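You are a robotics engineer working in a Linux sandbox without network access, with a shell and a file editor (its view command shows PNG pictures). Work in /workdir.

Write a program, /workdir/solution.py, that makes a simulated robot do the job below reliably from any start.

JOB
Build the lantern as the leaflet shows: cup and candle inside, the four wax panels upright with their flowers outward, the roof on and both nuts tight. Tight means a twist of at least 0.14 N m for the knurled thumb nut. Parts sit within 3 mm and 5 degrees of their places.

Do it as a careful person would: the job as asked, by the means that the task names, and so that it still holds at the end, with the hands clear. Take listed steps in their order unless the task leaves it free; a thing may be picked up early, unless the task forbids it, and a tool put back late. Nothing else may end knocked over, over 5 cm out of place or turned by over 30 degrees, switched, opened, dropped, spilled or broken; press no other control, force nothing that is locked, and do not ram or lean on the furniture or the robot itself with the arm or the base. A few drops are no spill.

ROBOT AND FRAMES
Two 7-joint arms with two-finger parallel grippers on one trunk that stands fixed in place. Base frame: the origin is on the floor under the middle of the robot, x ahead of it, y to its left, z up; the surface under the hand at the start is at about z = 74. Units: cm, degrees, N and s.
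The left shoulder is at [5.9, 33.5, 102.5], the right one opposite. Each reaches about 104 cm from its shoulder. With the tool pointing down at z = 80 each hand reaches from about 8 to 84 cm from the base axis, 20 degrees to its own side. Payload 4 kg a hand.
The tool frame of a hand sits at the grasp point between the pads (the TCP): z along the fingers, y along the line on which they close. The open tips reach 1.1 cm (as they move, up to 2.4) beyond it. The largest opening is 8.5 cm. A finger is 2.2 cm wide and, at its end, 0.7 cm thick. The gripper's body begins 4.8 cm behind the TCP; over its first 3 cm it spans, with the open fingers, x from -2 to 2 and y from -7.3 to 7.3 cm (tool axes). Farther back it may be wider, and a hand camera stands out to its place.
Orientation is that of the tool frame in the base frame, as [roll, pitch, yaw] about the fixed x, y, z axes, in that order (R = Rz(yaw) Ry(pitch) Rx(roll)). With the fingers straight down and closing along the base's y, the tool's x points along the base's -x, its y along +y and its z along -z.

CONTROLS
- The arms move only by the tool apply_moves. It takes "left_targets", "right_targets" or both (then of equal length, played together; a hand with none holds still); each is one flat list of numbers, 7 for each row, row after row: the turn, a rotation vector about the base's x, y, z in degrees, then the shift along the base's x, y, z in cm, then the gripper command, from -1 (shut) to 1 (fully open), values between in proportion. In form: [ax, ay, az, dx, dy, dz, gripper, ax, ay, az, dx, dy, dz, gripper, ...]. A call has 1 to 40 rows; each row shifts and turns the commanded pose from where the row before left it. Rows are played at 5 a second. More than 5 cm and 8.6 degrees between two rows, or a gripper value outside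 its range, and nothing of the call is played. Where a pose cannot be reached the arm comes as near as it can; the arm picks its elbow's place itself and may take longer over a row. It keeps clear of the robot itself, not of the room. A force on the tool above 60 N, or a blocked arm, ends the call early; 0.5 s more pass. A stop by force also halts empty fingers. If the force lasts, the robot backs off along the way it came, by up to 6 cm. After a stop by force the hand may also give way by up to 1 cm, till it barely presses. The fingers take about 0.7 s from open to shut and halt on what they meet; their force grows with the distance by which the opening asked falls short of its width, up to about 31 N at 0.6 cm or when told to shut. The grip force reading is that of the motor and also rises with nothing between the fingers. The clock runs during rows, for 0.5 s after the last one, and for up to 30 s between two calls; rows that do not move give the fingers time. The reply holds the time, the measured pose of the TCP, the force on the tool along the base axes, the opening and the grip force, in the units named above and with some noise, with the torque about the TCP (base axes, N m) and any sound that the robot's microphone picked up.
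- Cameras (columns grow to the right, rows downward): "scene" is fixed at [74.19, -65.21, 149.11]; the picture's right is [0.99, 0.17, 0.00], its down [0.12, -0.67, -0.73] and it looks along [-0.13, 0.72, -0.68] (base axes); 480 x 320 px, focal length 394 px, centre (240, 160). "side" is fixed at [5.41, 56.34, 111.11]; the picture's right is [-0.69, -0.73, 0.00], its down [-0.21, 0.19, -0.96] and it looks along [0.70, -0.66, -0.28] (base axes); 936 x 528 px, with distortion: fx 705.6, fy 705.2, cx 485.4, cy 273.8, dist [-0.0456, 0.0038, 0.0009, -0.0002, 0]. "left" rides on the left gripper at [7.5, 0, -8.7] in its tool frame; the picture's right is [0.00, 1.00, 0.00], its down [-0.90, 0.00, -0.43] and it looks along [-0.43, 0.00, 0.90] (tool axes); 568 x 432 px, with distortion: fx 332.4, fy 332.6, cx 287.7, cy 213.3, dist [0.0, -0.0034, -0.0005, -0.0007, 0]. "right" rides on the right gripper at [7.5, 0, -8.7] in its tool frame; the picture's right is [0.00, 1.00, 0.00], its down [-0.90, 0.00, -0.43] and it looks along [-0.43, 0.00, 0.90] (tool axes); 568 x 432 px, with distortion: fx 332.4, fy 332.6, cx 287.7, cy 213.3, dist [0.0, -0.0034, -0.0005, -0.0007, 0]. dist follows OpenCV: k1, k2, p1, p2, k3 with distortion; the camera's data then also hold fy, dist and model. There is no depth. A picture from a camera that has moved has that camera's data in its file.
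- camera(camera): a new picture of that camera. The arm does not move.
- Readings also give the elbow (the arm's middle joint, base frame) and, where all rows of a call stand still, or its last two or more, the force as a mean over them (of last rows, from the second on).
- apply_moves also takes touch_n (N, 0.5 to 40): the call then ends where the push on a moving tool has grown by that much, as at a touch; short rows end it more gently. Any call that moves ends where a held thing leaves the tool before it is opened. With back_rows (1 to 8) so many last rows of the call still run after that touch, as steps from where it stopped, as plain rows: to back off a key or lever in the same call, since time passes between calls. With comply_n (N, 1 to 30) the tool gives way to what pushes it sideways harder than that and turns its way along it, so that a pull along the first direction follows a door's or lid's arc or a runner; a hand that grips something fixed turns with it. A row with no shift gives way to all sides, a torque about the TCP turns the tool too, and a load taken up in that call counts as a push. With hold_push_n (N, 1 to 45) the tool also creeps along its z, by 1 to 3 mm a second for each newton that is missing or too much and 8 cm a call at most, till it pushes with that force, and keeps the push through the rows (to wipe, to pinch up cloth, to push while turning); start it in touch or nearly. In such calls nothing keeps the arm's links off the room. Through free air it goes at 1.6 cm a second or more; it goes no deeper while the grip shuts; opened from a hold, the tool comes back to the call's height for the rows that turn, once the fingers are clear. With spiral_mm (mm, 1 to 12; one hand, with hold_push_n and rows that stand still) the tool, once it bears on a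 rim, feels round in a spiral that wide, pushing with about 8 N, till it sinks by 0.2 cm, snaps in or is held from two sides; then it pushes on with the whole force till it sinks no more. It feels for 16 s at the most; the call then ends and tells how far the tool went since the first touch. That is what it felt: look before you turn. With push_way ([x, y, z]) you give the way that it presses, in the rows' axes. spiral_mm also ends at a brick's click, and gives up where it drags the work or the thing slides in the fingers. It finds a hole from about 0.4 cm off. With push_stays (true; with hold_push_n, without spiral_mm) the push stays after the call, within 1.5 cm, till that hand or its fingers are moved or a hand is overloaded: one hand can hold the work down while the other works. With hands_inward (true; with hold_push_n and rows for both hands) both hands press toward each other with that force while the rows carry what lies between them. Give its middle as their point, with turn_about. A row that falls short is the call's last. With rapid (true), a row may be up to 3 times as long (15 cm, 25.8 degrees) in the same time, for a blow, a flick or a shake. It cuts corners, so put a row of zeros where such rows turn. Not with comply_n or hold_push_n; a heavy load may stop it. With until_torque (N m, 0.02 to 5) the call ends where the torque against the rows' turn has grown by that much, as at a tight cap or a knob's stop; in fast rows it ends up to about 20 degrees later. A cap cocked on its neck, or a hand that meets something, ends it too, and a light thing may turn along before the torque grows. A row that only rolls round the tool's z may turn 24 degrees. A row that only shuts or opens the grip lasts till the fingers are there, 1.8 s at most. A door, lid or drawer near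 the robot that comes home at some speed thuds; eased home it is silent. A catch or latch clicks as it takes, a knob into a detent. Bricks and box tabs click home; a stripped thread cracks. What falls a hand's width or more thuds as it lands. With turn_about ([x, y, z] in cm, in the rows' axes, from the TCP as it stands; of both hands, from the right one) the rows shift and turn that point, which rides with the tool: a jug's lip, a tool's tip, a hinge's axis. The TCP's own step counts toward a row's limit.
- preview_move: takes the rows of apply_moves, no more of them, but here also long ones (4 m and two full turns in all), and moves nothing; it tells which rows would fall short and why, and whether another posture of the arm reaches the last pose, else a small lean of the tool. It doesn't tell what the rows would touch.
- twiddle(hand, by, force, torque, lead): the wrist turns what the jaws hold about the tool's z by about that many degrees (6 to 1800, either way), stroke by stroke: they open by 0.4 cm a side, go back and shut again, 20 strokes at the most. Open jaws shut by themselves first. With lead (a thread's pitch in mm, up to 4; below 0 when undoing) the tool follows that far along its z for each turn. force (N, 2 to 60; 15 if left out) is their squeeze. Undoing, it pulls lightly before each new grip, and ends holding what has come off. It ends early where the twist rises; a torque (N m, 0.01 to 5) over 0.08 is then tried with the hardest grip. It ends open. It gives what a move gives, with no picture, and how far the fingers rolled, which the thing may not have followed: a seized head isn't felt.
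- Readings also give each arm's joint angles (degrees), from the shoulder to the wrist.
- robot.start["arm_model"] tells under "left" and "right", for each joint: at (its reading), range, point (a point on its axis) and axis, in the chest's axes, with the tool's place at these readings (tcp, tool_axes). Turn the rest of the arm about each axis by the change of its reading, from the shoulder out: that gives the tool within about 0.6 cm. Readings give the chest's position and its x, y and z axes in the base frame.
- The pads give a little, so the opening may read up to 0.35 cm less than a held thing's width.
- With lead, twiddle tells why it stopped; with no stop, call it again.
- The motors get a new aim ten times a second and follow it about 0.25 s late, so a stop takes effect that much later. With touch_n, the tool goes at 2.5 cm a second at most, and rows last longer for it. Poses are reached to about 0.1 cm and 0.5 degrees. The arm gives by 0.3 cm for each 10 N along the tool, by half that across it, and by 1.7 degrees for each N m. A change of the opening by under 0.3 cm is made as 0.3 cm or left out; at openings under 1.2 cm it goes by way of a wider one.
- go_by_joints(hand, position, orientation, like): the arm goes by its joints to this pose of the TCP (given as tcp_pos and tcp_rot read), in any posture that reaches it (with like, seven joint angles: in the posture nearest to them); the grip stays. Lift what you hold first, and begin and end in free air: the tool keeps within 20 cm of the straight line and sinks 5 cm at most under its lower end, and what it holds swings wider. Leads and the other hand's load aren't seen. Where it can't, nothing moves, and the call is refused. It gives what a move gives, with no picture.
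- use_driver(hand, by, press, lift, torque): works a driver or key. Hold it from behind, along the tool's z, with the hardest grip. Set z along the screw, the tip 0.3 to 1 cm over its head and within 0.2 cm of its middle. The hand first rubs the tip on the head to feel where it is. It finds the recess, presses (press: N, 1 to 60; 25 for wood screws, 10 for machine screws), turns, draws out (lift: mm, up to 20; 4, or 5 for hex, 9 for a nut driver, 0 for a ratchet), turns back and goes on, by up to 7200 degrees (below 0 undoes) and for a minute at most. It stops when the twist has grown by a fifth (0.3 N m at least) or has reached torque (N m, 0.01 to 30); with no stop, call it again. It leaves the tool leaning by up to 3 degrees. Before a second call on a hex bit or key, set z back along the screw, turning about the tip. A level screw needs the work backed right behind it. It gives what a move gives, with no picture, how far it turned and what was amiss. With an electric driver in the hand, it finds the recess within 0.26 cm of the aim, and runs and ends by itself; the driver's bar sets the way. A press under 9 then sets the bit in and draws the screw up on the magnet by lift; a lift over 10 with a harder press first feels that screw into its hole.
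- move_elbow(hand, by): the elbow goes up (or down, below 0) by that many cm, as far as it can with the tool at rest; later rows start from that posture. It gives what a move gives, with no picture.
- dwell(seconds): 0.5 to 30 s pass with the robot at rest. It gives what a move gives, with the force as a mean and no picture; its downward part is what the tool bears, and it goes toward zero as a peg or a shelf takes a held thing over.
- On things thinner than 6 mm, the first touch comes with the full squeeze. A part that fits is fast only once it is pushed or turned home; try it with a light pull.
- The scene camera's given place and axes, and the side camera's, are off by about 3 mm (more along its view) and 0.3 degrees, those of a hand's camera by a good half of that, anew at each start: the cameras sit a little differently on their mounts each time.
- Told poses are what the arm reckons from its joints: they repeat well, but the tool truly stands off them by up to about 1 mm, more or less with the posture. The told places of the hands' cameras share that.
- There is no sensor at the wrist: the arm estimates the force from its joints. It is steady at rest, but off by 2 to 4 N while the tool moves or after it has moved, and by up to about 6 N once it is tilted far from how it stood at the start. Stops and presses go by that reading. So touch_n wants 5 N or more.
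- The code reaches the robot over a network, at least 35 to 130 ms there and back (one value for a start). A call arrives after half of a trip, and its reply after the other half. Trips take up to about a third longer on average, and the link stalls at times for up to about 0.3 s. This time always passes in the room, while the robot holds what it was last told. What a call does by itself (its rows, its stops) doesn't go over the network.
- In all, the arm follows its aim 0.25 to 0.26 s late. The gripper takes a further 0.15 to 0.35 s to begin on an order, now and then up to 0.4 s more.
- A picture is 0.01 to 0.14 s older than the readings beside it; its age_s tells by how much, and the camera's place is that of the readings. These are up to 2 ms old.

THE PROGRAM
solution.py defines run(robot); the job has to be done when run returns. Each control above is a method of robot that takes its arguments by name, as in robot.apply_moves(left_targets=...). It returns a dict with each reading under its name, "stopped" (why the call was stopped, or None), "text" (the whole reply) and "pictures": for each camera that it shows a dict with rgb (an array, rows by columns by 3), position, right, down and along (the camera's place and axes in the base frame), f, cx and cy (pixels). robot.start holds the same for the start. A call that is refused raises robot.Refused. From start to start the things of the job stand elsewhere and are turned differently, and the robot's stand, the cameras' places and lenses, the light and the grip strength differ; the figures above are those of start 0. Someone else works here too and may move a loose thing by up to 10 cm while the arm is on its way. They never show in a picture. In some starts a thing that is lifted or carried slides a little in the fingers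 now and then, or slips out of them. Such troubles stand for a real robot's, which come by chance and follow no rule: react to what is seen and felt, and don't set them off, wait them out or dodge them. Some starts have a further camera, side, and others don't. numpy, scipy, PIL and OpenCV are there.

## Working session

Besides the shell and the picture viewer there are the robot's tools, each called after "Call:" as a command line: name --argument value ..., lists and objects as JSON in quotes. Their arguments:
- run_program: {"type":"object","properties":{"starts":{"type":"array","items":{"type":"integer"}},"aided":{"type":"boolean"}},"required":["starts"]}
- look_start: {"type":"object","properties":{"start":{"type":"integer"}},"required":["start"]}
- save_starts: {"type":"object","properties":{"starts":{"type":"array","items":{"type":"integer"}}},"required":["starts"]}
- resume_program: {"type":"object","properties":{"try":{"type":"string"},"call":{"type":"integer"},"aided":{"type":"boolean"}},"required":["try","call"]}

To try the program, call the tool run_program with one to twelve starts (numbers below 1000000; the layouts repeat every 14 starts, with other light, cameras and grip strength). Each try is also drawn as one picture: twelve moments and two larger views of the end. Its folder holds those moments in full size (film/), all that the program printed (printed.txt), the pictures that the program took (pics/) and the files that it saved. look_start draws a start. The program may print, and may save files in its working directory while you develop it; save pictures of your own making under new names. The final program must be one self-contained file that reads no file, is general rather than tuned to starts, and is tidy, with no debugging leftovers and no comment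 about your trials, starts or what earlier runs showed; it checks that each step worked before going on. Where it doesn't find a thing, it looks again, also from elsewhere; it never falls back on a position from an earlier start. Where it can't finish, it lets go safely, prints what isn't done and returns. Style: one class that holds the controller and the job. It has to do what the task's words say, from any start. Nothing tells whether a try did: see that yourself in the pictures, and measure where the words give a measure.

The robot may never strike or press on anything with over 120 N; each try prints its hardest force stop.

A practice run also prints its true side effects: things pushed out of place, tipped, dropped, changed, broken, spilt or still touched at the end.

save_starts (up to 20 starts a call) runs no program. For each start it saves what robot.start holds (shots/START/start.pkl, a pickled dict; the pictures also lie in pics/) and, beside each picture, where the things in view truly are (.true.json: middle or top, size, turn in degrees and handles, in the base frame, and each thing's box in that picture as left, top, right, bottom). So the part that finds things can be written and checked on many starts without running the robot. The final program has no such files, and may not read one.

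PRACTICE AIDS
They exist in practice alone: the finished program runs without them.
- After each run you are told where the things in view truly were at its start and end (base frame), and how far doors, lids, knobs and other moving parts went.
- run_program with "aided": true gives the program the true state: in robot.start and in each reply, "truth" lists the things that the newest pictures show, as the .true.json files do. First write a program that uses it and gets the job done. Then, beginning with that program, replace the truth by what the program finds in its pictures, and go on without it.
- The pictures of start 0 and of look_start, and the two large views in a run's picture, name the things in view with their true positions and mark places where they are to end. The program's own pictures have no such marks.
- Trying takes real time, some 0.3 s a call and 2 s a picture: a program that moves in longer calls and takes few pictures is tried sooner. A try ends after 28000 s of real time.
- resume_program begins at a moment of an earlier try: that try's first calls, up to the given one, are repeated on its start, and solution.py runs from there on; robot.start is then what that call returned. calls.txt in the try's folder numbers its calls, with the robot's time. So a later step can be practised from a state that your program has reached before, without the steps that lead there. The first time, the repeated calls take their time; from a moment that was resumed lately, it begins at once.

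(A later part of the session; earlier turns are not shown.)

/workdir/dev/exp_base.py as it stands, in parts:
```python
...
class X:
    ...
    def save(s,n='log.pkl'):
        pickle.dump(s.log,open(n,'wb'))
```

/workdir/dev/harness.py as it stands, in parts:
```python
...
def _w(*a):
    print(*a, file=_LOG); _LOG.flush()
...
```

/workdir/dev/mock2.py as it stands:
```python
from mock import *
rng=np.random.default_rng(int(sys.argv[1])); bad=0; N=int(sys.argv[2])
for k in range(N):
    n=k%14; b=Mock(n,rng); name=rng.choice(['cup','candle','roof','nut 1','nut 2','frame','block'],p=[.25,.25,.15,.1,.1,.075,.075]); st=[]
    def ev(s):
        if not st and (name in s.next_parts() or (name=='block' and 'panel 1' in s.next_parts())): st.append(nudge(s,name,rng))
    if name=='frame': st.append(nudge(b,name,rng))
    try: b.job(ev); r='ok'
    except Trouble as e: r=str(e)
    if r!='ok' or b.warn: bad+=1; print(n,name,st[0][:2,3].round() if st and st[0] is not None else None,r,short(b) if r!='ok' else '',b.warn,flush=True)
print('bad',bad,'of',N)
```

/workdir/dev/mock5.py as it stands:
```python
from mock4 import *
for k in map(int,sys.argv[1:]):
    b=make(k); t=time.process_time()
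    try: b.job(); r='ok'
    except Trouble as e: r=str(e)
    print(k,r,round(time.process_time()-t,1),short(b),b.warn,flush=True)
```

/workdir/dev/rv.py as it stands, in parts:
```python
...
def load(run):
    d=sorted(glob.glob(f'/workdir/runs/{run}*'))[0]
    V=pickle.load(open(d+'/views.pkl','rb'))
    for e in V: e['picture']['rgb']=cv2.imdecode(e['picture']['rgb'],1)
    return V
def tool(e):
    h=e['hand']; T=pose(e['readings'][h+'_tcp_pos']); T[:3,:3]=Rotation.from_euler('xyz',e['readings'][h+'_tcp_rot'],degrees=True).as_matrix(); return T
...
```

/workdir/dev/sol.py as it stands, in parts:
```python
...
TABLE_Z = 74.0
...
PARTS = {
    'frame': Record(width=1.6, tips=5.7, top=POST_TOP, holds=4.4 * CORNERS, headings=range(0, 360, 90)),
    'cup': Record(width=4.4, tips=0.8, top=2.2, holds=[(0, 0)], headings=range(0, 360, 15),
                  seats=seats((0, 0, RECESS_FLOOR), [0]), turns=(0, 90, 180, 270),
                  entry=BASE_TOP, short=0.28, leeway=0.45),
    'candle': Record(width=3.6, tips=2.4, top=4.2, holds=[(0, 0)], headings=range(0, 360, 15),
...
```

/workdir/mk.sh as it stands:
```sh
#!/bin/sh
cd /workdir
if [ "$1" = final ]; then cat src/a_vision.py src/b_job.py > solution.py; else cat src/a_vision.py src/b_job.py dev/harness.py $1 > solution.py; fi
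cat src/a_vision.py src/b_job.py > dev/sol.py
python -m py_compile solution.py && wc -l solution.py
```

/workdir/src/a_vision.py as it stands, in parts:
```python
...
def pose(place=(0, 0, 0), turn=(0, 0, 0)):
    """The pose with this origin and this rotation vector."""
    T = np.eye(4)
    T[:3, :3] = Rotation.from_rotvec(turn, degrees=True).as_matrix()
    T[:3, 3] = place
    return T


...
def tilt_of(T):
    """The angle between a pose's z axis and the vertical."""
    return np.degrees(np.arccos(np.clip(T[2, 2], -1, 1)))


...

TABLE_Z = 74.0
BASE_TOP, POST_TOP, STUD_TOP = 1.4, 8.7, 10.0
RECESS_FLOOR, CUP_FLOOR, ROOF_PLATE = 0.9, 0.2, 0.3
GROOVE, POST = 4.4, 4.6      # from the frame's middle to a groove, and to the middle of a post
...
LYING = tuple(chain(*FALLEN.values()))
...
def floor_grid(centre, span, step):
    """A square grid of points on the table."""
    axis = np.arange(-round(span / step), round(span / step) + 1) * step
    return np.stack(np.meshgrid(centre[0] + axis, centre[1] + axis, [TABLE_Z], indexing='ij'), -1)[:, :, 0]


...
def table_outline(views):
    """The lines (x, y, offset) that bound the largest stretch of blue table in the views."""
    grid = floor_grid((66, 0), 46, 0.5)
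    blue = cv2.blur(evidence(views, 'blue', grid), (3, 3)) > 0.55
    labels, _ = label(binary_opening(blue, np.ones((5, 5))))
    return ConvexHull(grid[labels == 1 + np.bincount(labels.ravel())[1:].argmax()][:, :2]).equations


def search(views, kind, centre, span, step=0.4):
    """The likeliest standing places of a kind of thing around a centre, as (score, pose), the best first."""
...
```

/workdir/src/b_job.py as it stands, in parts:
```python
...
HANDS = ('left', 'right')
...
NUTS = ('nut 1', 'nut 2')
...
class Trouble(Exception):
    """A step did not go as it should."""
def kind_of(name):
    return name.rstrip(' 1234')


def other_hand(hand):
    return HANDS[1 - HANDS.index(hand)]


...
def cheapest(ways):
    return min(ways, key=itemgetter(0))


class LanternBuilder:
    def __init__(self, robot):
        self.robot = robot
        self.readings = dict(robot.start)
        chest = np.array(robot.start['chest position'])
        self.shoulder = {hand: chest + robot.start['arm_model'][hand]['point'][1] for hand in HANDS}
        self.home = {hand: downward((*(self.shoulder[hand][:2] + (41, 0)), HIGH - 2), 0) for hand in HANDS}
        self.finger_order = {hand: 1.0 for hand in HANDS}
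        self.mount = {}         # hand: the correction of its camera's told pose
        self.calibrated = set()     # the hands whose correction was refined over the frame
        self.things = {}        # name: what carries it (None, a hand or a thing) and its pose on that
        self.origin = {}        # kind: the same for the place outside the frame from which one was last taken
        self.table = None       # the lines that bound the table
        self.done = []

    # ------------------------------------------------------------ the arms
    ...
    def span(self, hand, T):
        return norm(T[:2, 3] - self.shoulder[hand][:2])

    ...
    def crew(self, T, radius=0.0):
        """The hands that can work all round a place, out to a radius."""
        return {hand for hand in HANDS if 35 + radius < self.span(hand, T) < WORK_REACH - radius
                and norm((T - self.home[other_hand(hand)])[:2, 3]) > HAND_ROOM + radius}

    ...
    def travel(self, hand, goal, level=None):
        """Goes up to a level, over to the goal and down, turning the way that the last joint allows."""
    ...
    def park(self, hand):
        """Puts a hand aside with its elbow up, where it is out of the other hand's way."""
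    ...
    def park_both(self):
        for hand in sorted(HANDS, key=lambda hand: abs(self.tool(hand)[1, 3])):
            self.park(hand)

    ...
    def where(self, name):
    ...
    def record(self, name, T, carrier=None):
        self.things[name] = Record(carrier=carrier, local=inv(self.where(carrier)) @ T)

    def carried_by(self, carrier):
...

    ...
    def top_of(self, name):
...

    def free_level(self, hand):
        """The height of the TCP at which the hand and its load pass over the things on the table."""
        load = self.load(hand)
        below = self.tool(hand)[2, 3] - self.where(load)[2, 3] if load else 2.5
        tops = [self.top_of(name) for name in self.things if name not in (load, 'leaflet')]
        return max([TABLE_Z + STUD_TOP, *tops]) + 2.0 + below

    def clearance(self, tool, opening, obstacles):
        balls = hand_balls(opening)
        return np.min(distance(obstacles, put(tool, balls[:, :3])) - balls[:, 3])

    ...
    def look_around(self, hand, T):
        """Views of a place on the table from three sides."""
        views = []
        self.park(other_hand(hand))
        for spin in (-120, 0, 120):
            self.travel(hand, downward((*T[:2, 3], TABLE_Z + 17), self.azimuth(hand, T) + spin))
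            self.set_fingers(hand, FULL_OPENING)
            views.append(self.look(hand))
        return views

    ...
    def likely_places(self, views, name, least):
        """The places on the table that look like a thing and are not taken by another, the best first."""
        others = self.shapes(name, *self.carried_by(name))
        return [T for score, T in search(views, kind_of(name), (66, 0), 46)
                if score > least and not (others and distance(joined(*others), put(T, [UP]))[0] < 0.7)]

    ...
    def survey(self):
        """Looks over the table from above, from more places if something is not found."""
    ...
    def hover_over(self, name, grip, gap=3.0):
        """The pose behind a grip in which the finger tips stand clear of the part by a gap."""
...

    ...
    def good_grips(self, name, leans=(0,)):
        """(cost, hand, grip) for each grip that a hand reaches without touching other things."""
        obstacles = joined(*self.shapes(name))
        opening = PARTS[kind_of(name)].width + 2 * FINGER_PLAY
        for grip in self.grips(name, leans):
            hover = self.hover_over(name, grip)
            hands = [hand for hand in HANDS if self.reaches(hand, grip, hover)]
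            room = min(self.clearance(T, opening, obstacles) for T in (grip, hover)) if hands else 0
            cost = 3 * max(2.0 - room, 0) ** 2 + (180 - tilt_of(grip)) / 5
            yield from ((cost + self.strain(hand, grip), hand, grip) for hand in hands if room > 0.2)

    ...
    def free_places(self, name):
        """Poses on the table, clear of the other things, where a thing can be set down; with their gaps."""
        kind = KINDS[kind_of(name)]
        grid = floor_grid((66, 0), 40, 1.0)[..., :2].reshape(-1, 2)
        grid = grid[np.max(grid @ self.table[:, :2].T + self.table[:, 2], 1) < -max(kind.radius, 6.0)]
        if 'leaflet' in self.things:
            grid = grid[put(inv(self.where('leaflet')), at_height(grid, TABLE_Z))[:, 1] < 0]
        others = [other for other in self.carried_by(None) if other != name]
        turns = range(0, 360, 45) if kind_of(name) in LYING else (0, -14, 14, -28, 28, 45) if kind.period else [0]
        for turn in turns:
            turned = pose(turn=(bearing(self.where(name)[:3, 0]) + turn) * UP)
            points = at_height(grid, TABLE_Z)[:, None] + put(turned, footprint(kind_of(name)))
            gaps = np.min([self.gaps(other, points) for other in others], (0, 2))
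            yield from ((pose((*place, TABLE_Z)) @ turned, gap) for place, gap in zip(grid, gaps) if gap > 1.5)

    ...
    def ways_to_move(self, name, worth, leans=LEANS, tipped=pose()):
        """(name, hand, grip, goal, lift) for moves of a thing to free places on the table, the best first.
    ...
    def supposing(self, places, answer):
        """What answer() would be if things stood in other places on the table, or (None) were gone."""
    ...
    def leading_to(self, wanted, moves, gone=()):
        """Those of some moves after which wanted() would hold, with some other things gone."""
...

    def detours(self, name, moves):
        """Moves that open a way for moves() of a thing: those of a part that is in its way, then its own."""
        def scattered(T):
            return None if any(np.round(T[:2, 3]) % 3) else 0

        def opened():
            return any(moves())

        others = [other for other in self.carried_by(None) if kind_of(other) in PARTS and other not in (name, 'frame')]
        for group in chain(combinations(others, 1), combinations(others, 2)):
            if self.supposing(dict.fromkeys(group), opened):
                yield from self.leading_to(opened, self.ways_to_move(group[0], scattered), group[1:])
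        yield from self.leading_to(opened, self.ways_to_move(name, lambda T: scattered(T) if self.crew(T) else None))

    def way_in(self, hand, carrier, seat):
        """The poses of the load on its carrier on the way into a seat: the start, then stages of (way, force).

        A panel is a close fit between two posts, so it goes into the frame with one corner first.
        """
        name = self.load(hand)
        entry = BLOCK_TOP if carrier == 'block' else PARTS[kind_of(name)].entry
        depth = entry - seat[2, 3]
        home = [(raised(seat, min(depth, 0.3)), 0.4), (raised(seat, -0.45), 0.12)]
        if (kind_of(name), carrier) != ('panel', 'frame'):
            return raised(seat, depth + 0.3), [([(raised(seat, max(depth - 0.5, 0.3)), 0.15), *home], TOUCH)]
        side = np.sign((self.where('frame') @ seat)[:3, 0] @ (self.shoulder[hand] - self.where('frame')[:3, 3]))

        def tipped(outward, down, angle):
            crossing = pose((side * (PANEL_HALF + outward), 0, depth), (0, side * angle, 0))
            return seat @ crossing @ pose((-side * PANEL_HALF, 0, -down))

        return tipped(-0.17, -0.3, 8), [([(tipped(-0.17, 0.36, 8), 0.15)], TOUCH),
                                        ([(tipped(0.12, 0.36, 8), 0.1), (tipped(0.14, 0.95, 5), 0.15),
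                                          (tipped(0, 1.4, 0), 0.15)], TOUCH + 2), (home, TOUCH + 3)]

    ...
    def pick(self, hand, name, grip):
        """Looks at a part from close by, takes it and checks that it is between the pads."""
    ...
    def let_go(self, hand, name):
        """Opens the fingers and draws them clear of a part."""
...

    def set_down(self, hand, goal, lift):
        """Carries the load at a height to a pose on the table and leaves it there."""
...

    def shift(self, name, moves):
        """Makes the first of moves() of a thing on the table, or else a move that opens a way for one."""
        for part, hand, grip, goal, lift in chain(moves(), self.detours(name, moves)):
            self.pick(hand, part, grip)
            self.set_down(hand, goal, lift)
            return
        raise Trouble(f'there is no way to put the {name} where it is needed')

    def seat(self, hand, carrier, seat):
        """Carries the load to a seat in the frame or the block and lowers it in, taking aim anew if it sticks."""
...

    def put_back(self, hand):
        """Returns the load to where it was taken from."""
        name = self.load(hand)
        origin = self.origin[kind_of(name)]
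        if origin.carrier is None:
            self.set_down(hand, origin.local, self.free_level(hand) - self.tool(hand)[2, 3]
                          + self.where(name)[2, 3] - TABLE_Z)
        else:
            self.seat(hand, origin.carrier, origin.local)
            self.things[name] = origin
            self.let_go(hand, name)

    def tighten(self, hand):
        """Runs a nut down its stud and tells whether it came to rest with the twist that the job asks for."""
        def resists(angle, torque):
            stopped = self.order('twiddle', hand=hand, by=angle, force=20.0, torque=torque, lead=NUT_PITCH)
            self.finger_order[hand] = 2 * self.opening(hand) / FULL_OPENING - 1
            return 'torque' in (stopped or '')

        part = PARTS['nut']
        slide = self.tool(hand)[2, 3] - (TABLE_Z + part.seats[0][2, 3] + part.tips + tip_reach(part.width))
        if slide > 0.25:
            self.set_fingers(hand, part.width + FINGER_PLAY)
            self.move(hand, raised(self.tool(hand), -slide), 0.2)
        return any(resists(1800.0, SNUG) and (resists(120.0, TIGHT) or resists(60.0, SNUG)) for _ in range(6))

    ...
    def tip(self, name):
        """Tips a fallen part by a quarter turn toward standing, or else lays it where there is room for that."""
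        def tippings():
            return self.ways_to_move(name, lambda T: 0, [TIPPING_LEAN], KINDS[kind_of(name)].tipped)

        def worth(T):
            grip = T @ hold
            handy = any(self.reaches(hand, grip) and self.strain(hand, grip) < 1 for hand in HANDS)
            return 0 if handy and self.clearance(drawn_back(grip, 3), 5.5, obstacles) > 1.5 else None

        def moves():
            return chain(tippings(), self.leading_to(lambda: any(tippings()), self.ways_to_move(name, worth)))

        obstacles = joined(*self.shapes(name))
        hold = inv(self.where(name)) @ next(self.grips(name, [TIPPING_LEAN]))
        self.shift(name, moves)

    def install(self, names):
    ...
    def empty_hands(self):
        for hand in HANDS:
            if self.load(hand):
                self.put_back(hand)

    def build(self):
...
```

```bash
cd /workdir; python - <<'E'
p='/workdir/src/b_job.py'; s=open(p).read()
def rep(a,b,n=1):
    global s
    assert s.count(a)==n,(a,s.count(a)); s=s.replace(a,b)
a=s.index('    def detours('); b=s.index('    def way_in(')
s=s[:a]+'''    def detours(self, name, moves, worth=None):
        """Moves that open a way for moves() of a thing: its own to a place of some worth, or those of other parts."""
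        def handy(T):
            return 0 if self.crew(T) and not any(np.round(T[:2, 3]) % 3) else None

        def opened():
            return any(moves())

        yield from self.leading_to(opened, self.ways_to_move(name, worth or handy))
        others = [other for other in self.carried_by(None) if kind_of(other) in PARTS and other not in (name, 'frame')]
        for group in chain(combinations(others, 1), combinations(others, 2)):
            if self.supposing(dict.fromkeys(group), opened):
                yield from self.leading_to(opened, self.ways_to_move(group[0], handy), group[1:])

'''+s[b:]
rep('def shift(self, name, moves):','def shift(self, name, moves, worth=None):')
rep('self.detours(name, moves)):','self.detours(name, moves, worth)):')
rep('''        def moves():
            return chain(tippings(), self.leading_to(lambda: any(tippings()), self.ways_to_move(name, worth)))

''','')
rep('''        self.shift(name, moves)
''','''        self.shift(name, tippings, worth)
''')
open(p,'w').write(s)
E
./mk.sh; cd dev; cat mock3.py;  python mock5.py 28 54 68 96 102 109 110 294
```

```text
1553 solution.py
from mock import *
import copy
rng=np.random.default_rng(int(sys.argv[1])); bad=0; N=int(sys.argv[2]); moves=[]; cpu=[]
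class Stop(Exception): pass
for k in range(N):
    n=k%14; b=Mock(n,rng); kind=rng.choice(['toppled nut','upturned nut','toppled candle'],p=[.4,.35,.25]); base=kind.split()[1]
    def ev(s):
        if kind_of(s.next_parts()[0])==base: raise Stop
    try: b.job(ev)
    except Stop: pass
    name0=b.next_parts()[0]; src=b.where(name0 if rng.random()<.5 else 'frame'); name=name0.replace(base,kind)
    del b.things[name0]; b.record(name,pose(src[:3,3],rng.uniform(0,360)*UP)); T=nudge(b,name,rng,14); b.log=[]; b.warn={}; t=time.process_time()
    if T is None: continue
    if 'upt' in name: b.record(name,pose(T[:3,3],b.azimuth(min(HANDS,key=lambda h:b.span(h,T)),T)*UP))
    try:
        for step in range(5):
            b.survey(); b.tip(name); T2=b.where(name)
            if tilt_of(T2)>45:
                T2=T2@KINDS[kind_of(name)].tipped; del b.things[name]
                name=name.replace('upturned','toppled') if 'upturned' in name else name.replace('toppled ','')
                b.record(name,T2)
                if name==name0: break
        else: raise Trouble('loop')
        r='ok'; moves.append(step+1)
    except Trouble as e: r=str(e)
    cpu.append(time.process_time()-t)
    if r!='ok' or b.warn: bad+=1; print(n,kind,T[:2,3].round(),round(bearing(T[:3,0])),'gapF',b.gaps('frame',T[:3,3]).round(1),r,short(b),b.warn,flush=True)
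print('bad',bad,'of',N,np.bincount(moves),np.mean(cpu),np.max(cpu))
28 ok 11.9 frame:r ->[ 65 -13]l2 cup:l ->[55 15]l2 cup:r s0 candle:r s0 p1:r s0 p3:r s0 p2:r s0 p4:r s0 n1:l ->[48 12]l2 roof:r ->[38  9]l4 roof:r s0 n1:r s0 n2:l ->[58 -5]l2 n2:r s0 {}
54 ok 27.3 cup:l ->[66  9]l2 frame:r ->[59  2]l3 cup:l s0 candle:r ->[ 72 -24]l2 candle:r s0 p1:l s0 p4:l s0 p2:l s0 p3:l s1 roof:r ->[ 69 -12]l2 roof:r s1 n1:l ->[70 16]l2 n1:l s0 n2:r ->[50 -3]l2 n2:l s0 {}
68 ok 9.0 candle:r ->[54 -6]l2 frame:l ->[46  1]l9 cup:l s0 candle:l s0 p3:l s0 p4:l s0 p1:l s0 p2:l s0 roof:r s0 n2:r s0 n1:l ->[67  7]l2 n1:l s0 {}
96 ok 16.1 roof:r ->[69  6]l2 frame:r ->[56 -4]l2 cup:l s0 candle:l s0 p1:l s0 p2:l s0 p3:l s1 p4:l s0 roof:l s0 n1:l s0 n2:r ->[44  1]l2 n2:r s0 {}
102 ok 1.3 frame:r ->[65 24]l9 cup:l ->[67  7]l2 cup:l s0 candle:r ->[ 55 -11]l6 candle:l s0 p1:l s0 p3:l s0 p2:l s0 p4:l s0 roof:l s0 n2:l s0 n1:l s0 {}
109 ok 13.2 candle:l ->[42  0]l2 frame:r ->[49 -7]l2 cup:r ->[ 71 -20]l2 cup:r s0 candle:l s0 p1:l s0 p3:l s0 p2:l s0 p4:l s1 roof:r ->[65 -3]l2 roof:r s0 n1:r s0 n2:r s0 {}
110 ok 23.8 candle:l ->[48  0]l2 frame:r ->[60  2]l2 cup:l s0 candle:r s0 p1:l s0 p2:l s0 p3:l s2 p4:l s0 roof:r ->[ 69 -12]l2 roof:r s1 n2:l s0 n1:l s2 {}
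294 ok 24.8 roof:r ->[66  0]l2 n2:l ->[ 60 -12]l2 frame:r ->[53 -5]l6 cup:r s0 candle:r ->[ 69 -12]l2 candle:r s0 p1:l s0 p2:l s0 p4:l s0 p3:l s0 roof:r s0 n2:r s0 n1:l ->[69 12]l2 n1:l s0 {}
```

```bash
cd /workdir/dev; (timeout 560 python mock3.py 1 100 > /tmp/m3.txt &  timeout 560 python mock2.py 1 200 > /tmp/m2.txt; wait); cat /tmp/m3.txt /tmp/m2.txt | cut -c1-260
```

```text
1 toppled nut [66. -6.] 167 gapF 3.8 ok toppled n1:r ->[ 70 -14]l15 toppled n1:r ->[ 70 -13]l15 {'hit roof@toppled nut 1': -0.3}
3 toppled candle [71. -3.] -58 gapF 4.5 there is no way to put the toppled candle where it is needed  {}
5 toppled nut [70. -1.] 89 gapF 4.3 there is no way to put the toppled nut 1 where it is needed  {}
2 upturned nut [66. 28.] -29 gapF 21.3 ok upturned n1:l ->[64 26]l2 upturned n1:l ->[64 27]l15 toppled n1:l ->[64 26]l2 toppled n1:l ->[64 27]l15 {'hit leaflet@toppled nut 1': 0.4}
13 toppled candle [57. -1.] 177 gapF 4.9 there is no way to put the toppled candle where it is needed  {}
2 toppled nut [57. 13.] 90 gapF 4.4 ok toppled n1:l ->[57 31]l2 toppled n1:l ->[56 28]l15 {'hit leaflet@toppled nut 1': -1.7}
10 toppled nut [50. 13.] 171 gapF 6.8 there is no way to put the toppled nut 1 where it is needed  {}
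13 cup [75.  0.] ok  {'hands@cup': 14.9, 'hands@candle': 14.9}
bad 1 of 200
```

View /workdir/start0/pics/000_scene.png

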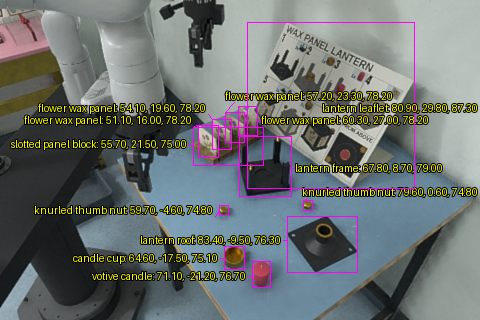

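```bash
cd /workdir/dev; python - <<'E'
from rv import *
V=load('020_start244'); best=None
for i,e in enumerate(V[:6]):
    print(i,e['hand'],tool(e)[:3,3])
im=V[1]['picture']['rgb']; Image.fromarray(cv2.resize(im,None,fx=2,fy=2,interpolation=cv2.INTER_CUBIC)).save('/tmp/a.png')
E
```

```text
0 left [ 51.91  13.98 106.04]
1 left [ 72.47  11.97 106.  ]
2 right [ 54.25 -14.03 105.98]
3 right [ 79.33 -13.88 106.01]
4 left [ 37.97  -2.14 106.03]
5 left [ 61.75  29.68 106.  ]
```

View /tmp/a.png

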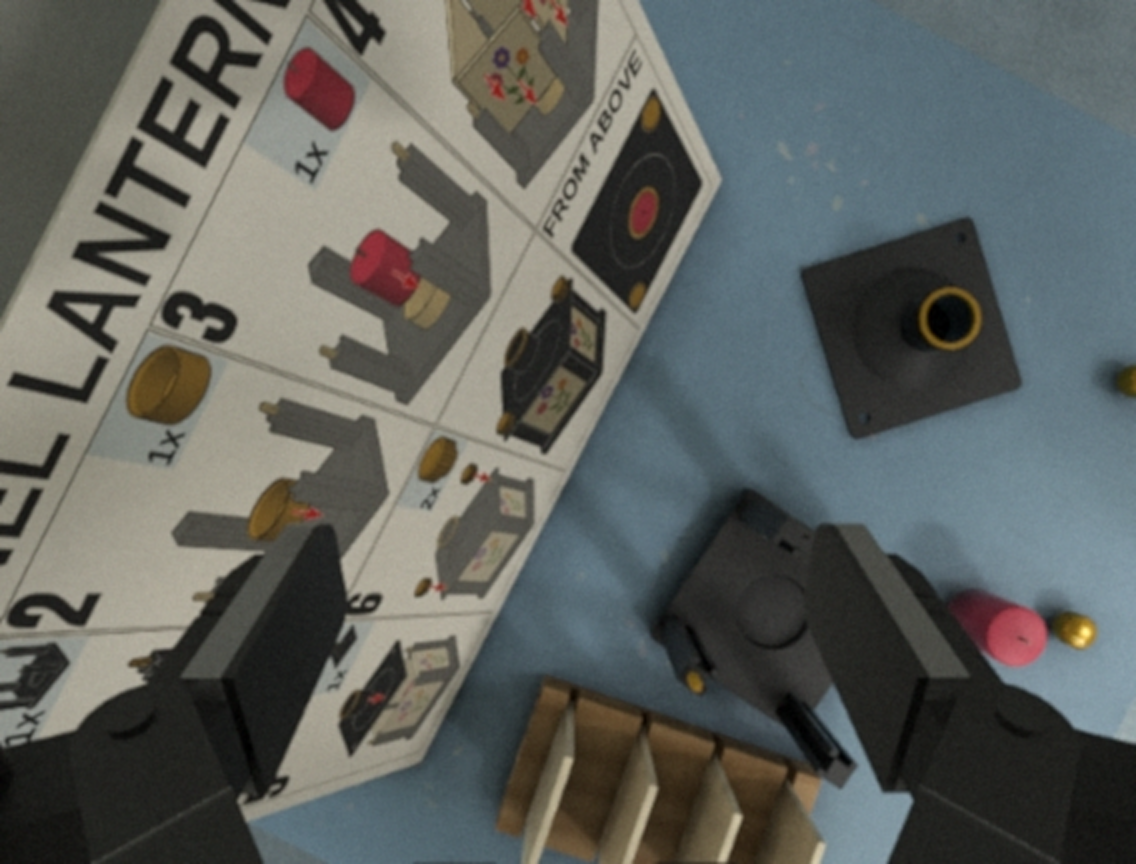

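```bash
cd /workdir; python - <<'E'
p='/workdir/src/b_job.py'; s=open(p).read()
def rep(a,b,n=1):
    global s
    assert s.count(a)==n,(a,s.count(a)); s=s.replace(a,b)
a=s.index('    def put_back('); b=s.index('    def tighten(')
s=s[:a]+'''    def put_back(self, hand):
        """Returns the load to where it was taken from or, failing that, stands it on the roomiest free place."""
        name = self.load(hand)
        origin = self.origin[kind_of(name)]
        lift = self.free_level(hand) - self.tool(hand)[2, 3] + self.where(name)[2, 3] - TABLE_Z
        try:
            if origin.carrier is None:
                self.set_down(hand, origin.local, lift)
            else:
                self.seat(hand, origin.carrier, origin.local)
                self.things[name] = origin
                self.let_go(hand, name)
        except Trouble:
            if not self.load(hand):
                raise
            self.record(name, origin.local, origin.carrier) if False else None
'''+s[b:]
E
sed -n '/def set_down/,/def shift/p;/def put_back/,/def tighten/p' src/b_job.py
```

```text
    def set_down(self, hand, goal, lift):
        """Carries the load at a height to a pose on the table and leaves it there."""
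        name = self.load(hand)
        end = goal @ inv(self.things[name].local)
        self.travel(hand, raised(end, lift), end[2, 3] + lift)
        self.feel(hand, [(raised(end, 0.6), 0.5), (raised(end, -0.3), 0.15)], 2 * TOUCH)
        if self.tool(hand)[2, 3] - end[2, 3] > 1.2:
            raise Trouble(f'something is in the way of the {name}')
        self.record(name, goal)
        self.let_go(hand, name)

    def shift(self, name, moves, worth=None):
    def put_back(self, hand):
        """Returns the load to where it was taken from."""
        name = self.load(hand)
        origin = self.origin[kind_of(name)]
        if origin.carrier is None:
            self.set_down(hand, origin.local, self.free_level(hand) - self.tool(hand)[2, 3]
                          + self.where(name)[2, 3] - TABLE_Z)
        else:
            self.seat(hand, origin.carrier, origin.local)
            self.things[name] = origin
            self.let_go(hand, name)

    def tighten(self, hand):
```

```bash
cd /workdir; python - <<'E'
p='/workdir/src/b_job.py'; s=open(p).read()
def rep(a,b,n=1):
    global s
    assert s.count(a)==n,(a,s.count(a)); s=s.replace(a,b)
a=s.index('    def put_back('); b=s.index('    def tighten(')
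s=s[:a]+'''    def put_back(self, hand):
        """Returns the load to where it was taken from."""
        name = self.load(hand)
        origin = self.origin[kind_of(name)]
        if origin.carrier is None:
            self.set_down(hand, origin.local, self.free_height(name))
        else:
            self.seat(hand, origin.carrier, origin.local)
            self.things[name] = origin
            self.let_go(hand, name)

    def put_aside(self, hand):
        """Stands the load on the roomiest free place away from where the hand is."""
        name = self.load(hand)
        places = [(-gap, T) for T, gap in self.free_places(name)
                  if hand in self.crew(T) and norm((T - self.tool(hand))[:2, 3]) > 8]
        if not places:
            raise Trouble(f'there is no free place for the {name}')
        self.set_down(hand, cheapest(places)[1], self.free_height(name))

'''+s[b:]
a=s.index('    def free_level('); b=s.index('    def clearance(')
s=s[:a]+'''    def free_height(self, load):
        """How high above the table a load passes over the other things."""
        tops = [self.top_of(name) - TABLE_Z for name in self.things if name not in (load, 'leaflet')]
        return max([STUD_TOP, *tops]) + 2.0

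    def free_level(self, hand):
        """The height of the TCP at which the hand and its load pass over the things on the table."""
        load = self.load(hand)
        below = self.tool(hand)[2, 3] - self.where(load)[2, 3] if load else 2.5
        return TABLE_Z + self.free_height(load) + below

'''+s[b:]
rep('''        for hand in HANDS:
            if self.load(hand):
                self.put_back(hand)
''','''        for hand in filter(self.load, HANDS):
            try:
                self.put_back(hand)
            except Trouble as trouble:
                print(f'Setback: {trouble}.')
            if self.load(hand):
                self.put_aside(hand)
''')
rep('''        self.table = None       # the lines that bound the table
''','''        self.table = None       # the lines that bound the table
        self.tried = []         # the grips tried so far
''')
rep('''            cost = 3 * max(2.0 - room, 0) ** 2 + (180 - tilt_of(grip)) / 5
''','''            repeats = sum(norm(grip - tried) < 1 for tried in self.tried)
            cost = 3 * max(2.0 - room, 0) ** 2 + (180 - tilt_of(grip)) / 5 + 2 * repeats
''')
rep('''        self.park(other_hand(hand))
        self.travel(hand, self.hover_over(name, grip))
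''','''        self.tried.append(grip)
        self.park(other_hand(hand))
        self.travel(hand, self.hover_over(name, grip))
''')
rep("search(views, kind_of(name), (66, 0), 46)","search(views, kind_of(name), WORK_MIDDLE, WORK_SPAN)")
rep("floor_grid((66, 0), 40, 1.0)","floor_grid(WORK_MIDDLE, WORK_SPAN, 1.0)")
open(p,'w').write(s)
p='/workdir/src/a_vision.py'; s=open(p).read()
rep("floor_grid((66, 0), 46, 0.5)","floor_grid(WORK_MIDDLE, WORK_SPAN, 0.5)")
rep('''TABLE_Z = 74.0
''','''TABLE_Z = 74.0
WORK_MIDDLE, WORK_SPAN = (66, 0), 46     # the square in front of the robot in which things are looked for
''')
open(p,'w').write(s)
E
cat > dev/exp_scramble.py <<'E'


def _scramble(b, rng):
    """dev: the robot itself scatters the parts before the job"""
    b.survey()
    for name in rng.permutation(['frame', 'roof', 'cup', 'candle', *NUTS]).tolist():
        box_ = {'frame': ((50, -25), (76, 18)), 'roof': ((60, -30), (90, 5))}.get(name, ((33, -36), (92, 32)))
        try:
            for _ in range(12):
                aim = rng.uniform(*box_)
                if np.max(b.table[:, :2] @ aim + b.table[:, 2]) > -3 or norm(aim) > 92: continue
                far = max(min(b.span(h, T) for h in HANDS) for T in (b.where(name), pose((*aim, 74))))
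                leans = [0] if far < 68 else [10, 20] if far < 76 else [30, 40, 50]
                move = next(b.ways_to_move(name, lambda T: 30 * d if (d := norm(T[:2, 3] - aim)) < 5 else None, leans), None)
                if move:
                    b.pick(move[1], name, move[2]); b.set_down(move[1], move[3], move[4]); break
        except Trouble as t:
            print('scramble:', t); b.empty_hands(); b.survey()
    b.park_both()
    _w('SCRAMBLED')


_build0 = LanternBuilder.build
def _build(self):
    _scramble(self, np.random.default_rng(int(abs(self.readings['left_tcp_pos'][0] * 100 + self.readings['left_tcp_pos'][1] * 1000 + self.readings['left_joint angles'][6] * 7))))
    readings, order = self.readings, self.finger_order
    fallen = [n for n in self.things if kind_of(n) in LYING]
    if fallen: print('fallen in scramble', fallen)
    self.__init__(self.robot); self.readings, self.finger_order = readings, order
    _build0(self)
LanternBuilder.build = _build
E
./mk.sh dev/exp_scramble.py; cd dev; python mock.py | cut -c1-250
```

```text
1604 solution.py
0 ok 2.1 frame:l ->[61  7]l2 cup:r s1 candle:r s1 p1:l s0 p4:l s0 p2:l s0 p3:l s1 roof:r ->[ 70 -15]l2 roof:r s2 n1:l s0 n2:r ->[67 -7]l2 n2:r s0 {}
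1 ok 2.0 frame:l ->[58 -1]l2 cup:r s0 candle:r ->[ 69 -13]l2 candle:r s0 p1:l s0 p2:r s0 p3:l s1 p4:l s0 roof:r ->[ 69 -13]l3 roof:r s0 n2:l s0 n1:r ->[ 71 -20]l2 n1:r s1 {}
2 ok 1.8 cup:l s0 candle:r s0 p1:l s0 p2:l s0 p3:l s0 p4:l s1 roof:r ->[68 -9]l2 roof:r s0 n1:l s0 n2:l ->[65  6]l2 n2:l s0 {}
3 ok 1.9 frame:r ->[59  0]l2 cup:r s0 candle:l ->[68  8]l2 candle:l s0 p1:l s0 p2:l s0 p3:l s1 p4:l s0 roof:r ->[ 70 -14]l2 roof:r s0 n2:l s0 n1:l s1 {}
4 ok 2.0 frame:l ->[63 10]l2 cup:r ->[60 -5]l2 cup:l s0 candle:r ->[61 -4]l2 candle:l s0 p1:l s0 p2:l s0 p3:l s2 p4:l s0 roof:r ->[58 -7]l2 roof:l s0 n2:l s0 n1:r ->[58 -8]l2 n1:l s1 {}
5 ok 1.0 cup:r ->[ 70 -16]l2 cup:r s0 candle:r ->[ 69 -12]l2 candle:r s0 p2:l s0 p1:l s0 p3:r s0 p4:r s0 roof:r s0 n1:r s0 n2:r s1 {}
6 ok 0.8 cup:r s0 candle:r s0 p1:l s0 p2:l s0 p3:l s0 p4:l s0 roof:r ->[ 69 -12]l2 roof:r s1 n2:r s0 n1:r s2 {}
7 ok 1.8 frame:l ->[66 13]l2 cup:l s0 candle:l s0 p4:l s0 p1:l s0 p2:l s0 p3:l s2 roof:r ->[59 -4]l3 roof:l s0 n1:r ->[65  1]l2 n1:l s0 n2:r ->[64 -1]l2 n2:l s0 {}
8 ok 1.6 frame:l ->[58  1]l2 cup:l s0 candle:r s0 p2:l s0 p1:l s0 p3:l s0 p4:l s0 roof:r ->[ 70 -14]l2 roof:r s0 n1:l s0 n2:l s1 {}
9 ok 2.2 frame:r ->[44 -7]l2 cup:r s0 candle:l s0 p1:l s0 p2:r s0 p3:l s0 p4:l s0 roof:r ->[ 70 -15]l2 roof:r s0 n1:r s0 n2:r s0 {}
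10 ok 1.4 frame:l ->[65 12]l2 cup:l s0 candle:r ->[59 -7]l2 candle:l s0 p1:l s0 p2:l s0 p3:l s2 p4:l s0 roof:r ->[60 -5]l2 roof:l s0 n1:l s0 n2:r ->[64  0]l2 n2:l s2 {}
11 ok 1.2 frame:l ->[61  4]l2 cup:r ->[ 69 -15]l2 cup:r s0 candle:r s0 p3:l s0 p4:r s0 p1:l s0 p2:l s1 roof:r s1 n2:r s0 n1:l s0 {}
12 ok 1.6 frame:l ->[61  4]l2 cup:r ->[ 72 -24]l2 cup:r s0 candle:l s0 p1:l s0 p2:l s0 p3:l s0 p4:l s1 roof:l ->[70 16]l2 roof:l s0 n1:r s0 n2:r ->[57 -9]l2 n2:l s0 {}
13 ok 1.0 cup:r ->[67 -7]l2 cup:r s0 candle:r s0 p1:r s0 p2:r s0 p3:r s0 p4:r s0 roof:r s0 n2:l s0 n1:l ->[61  4]l2 n1:r s0 {}
```

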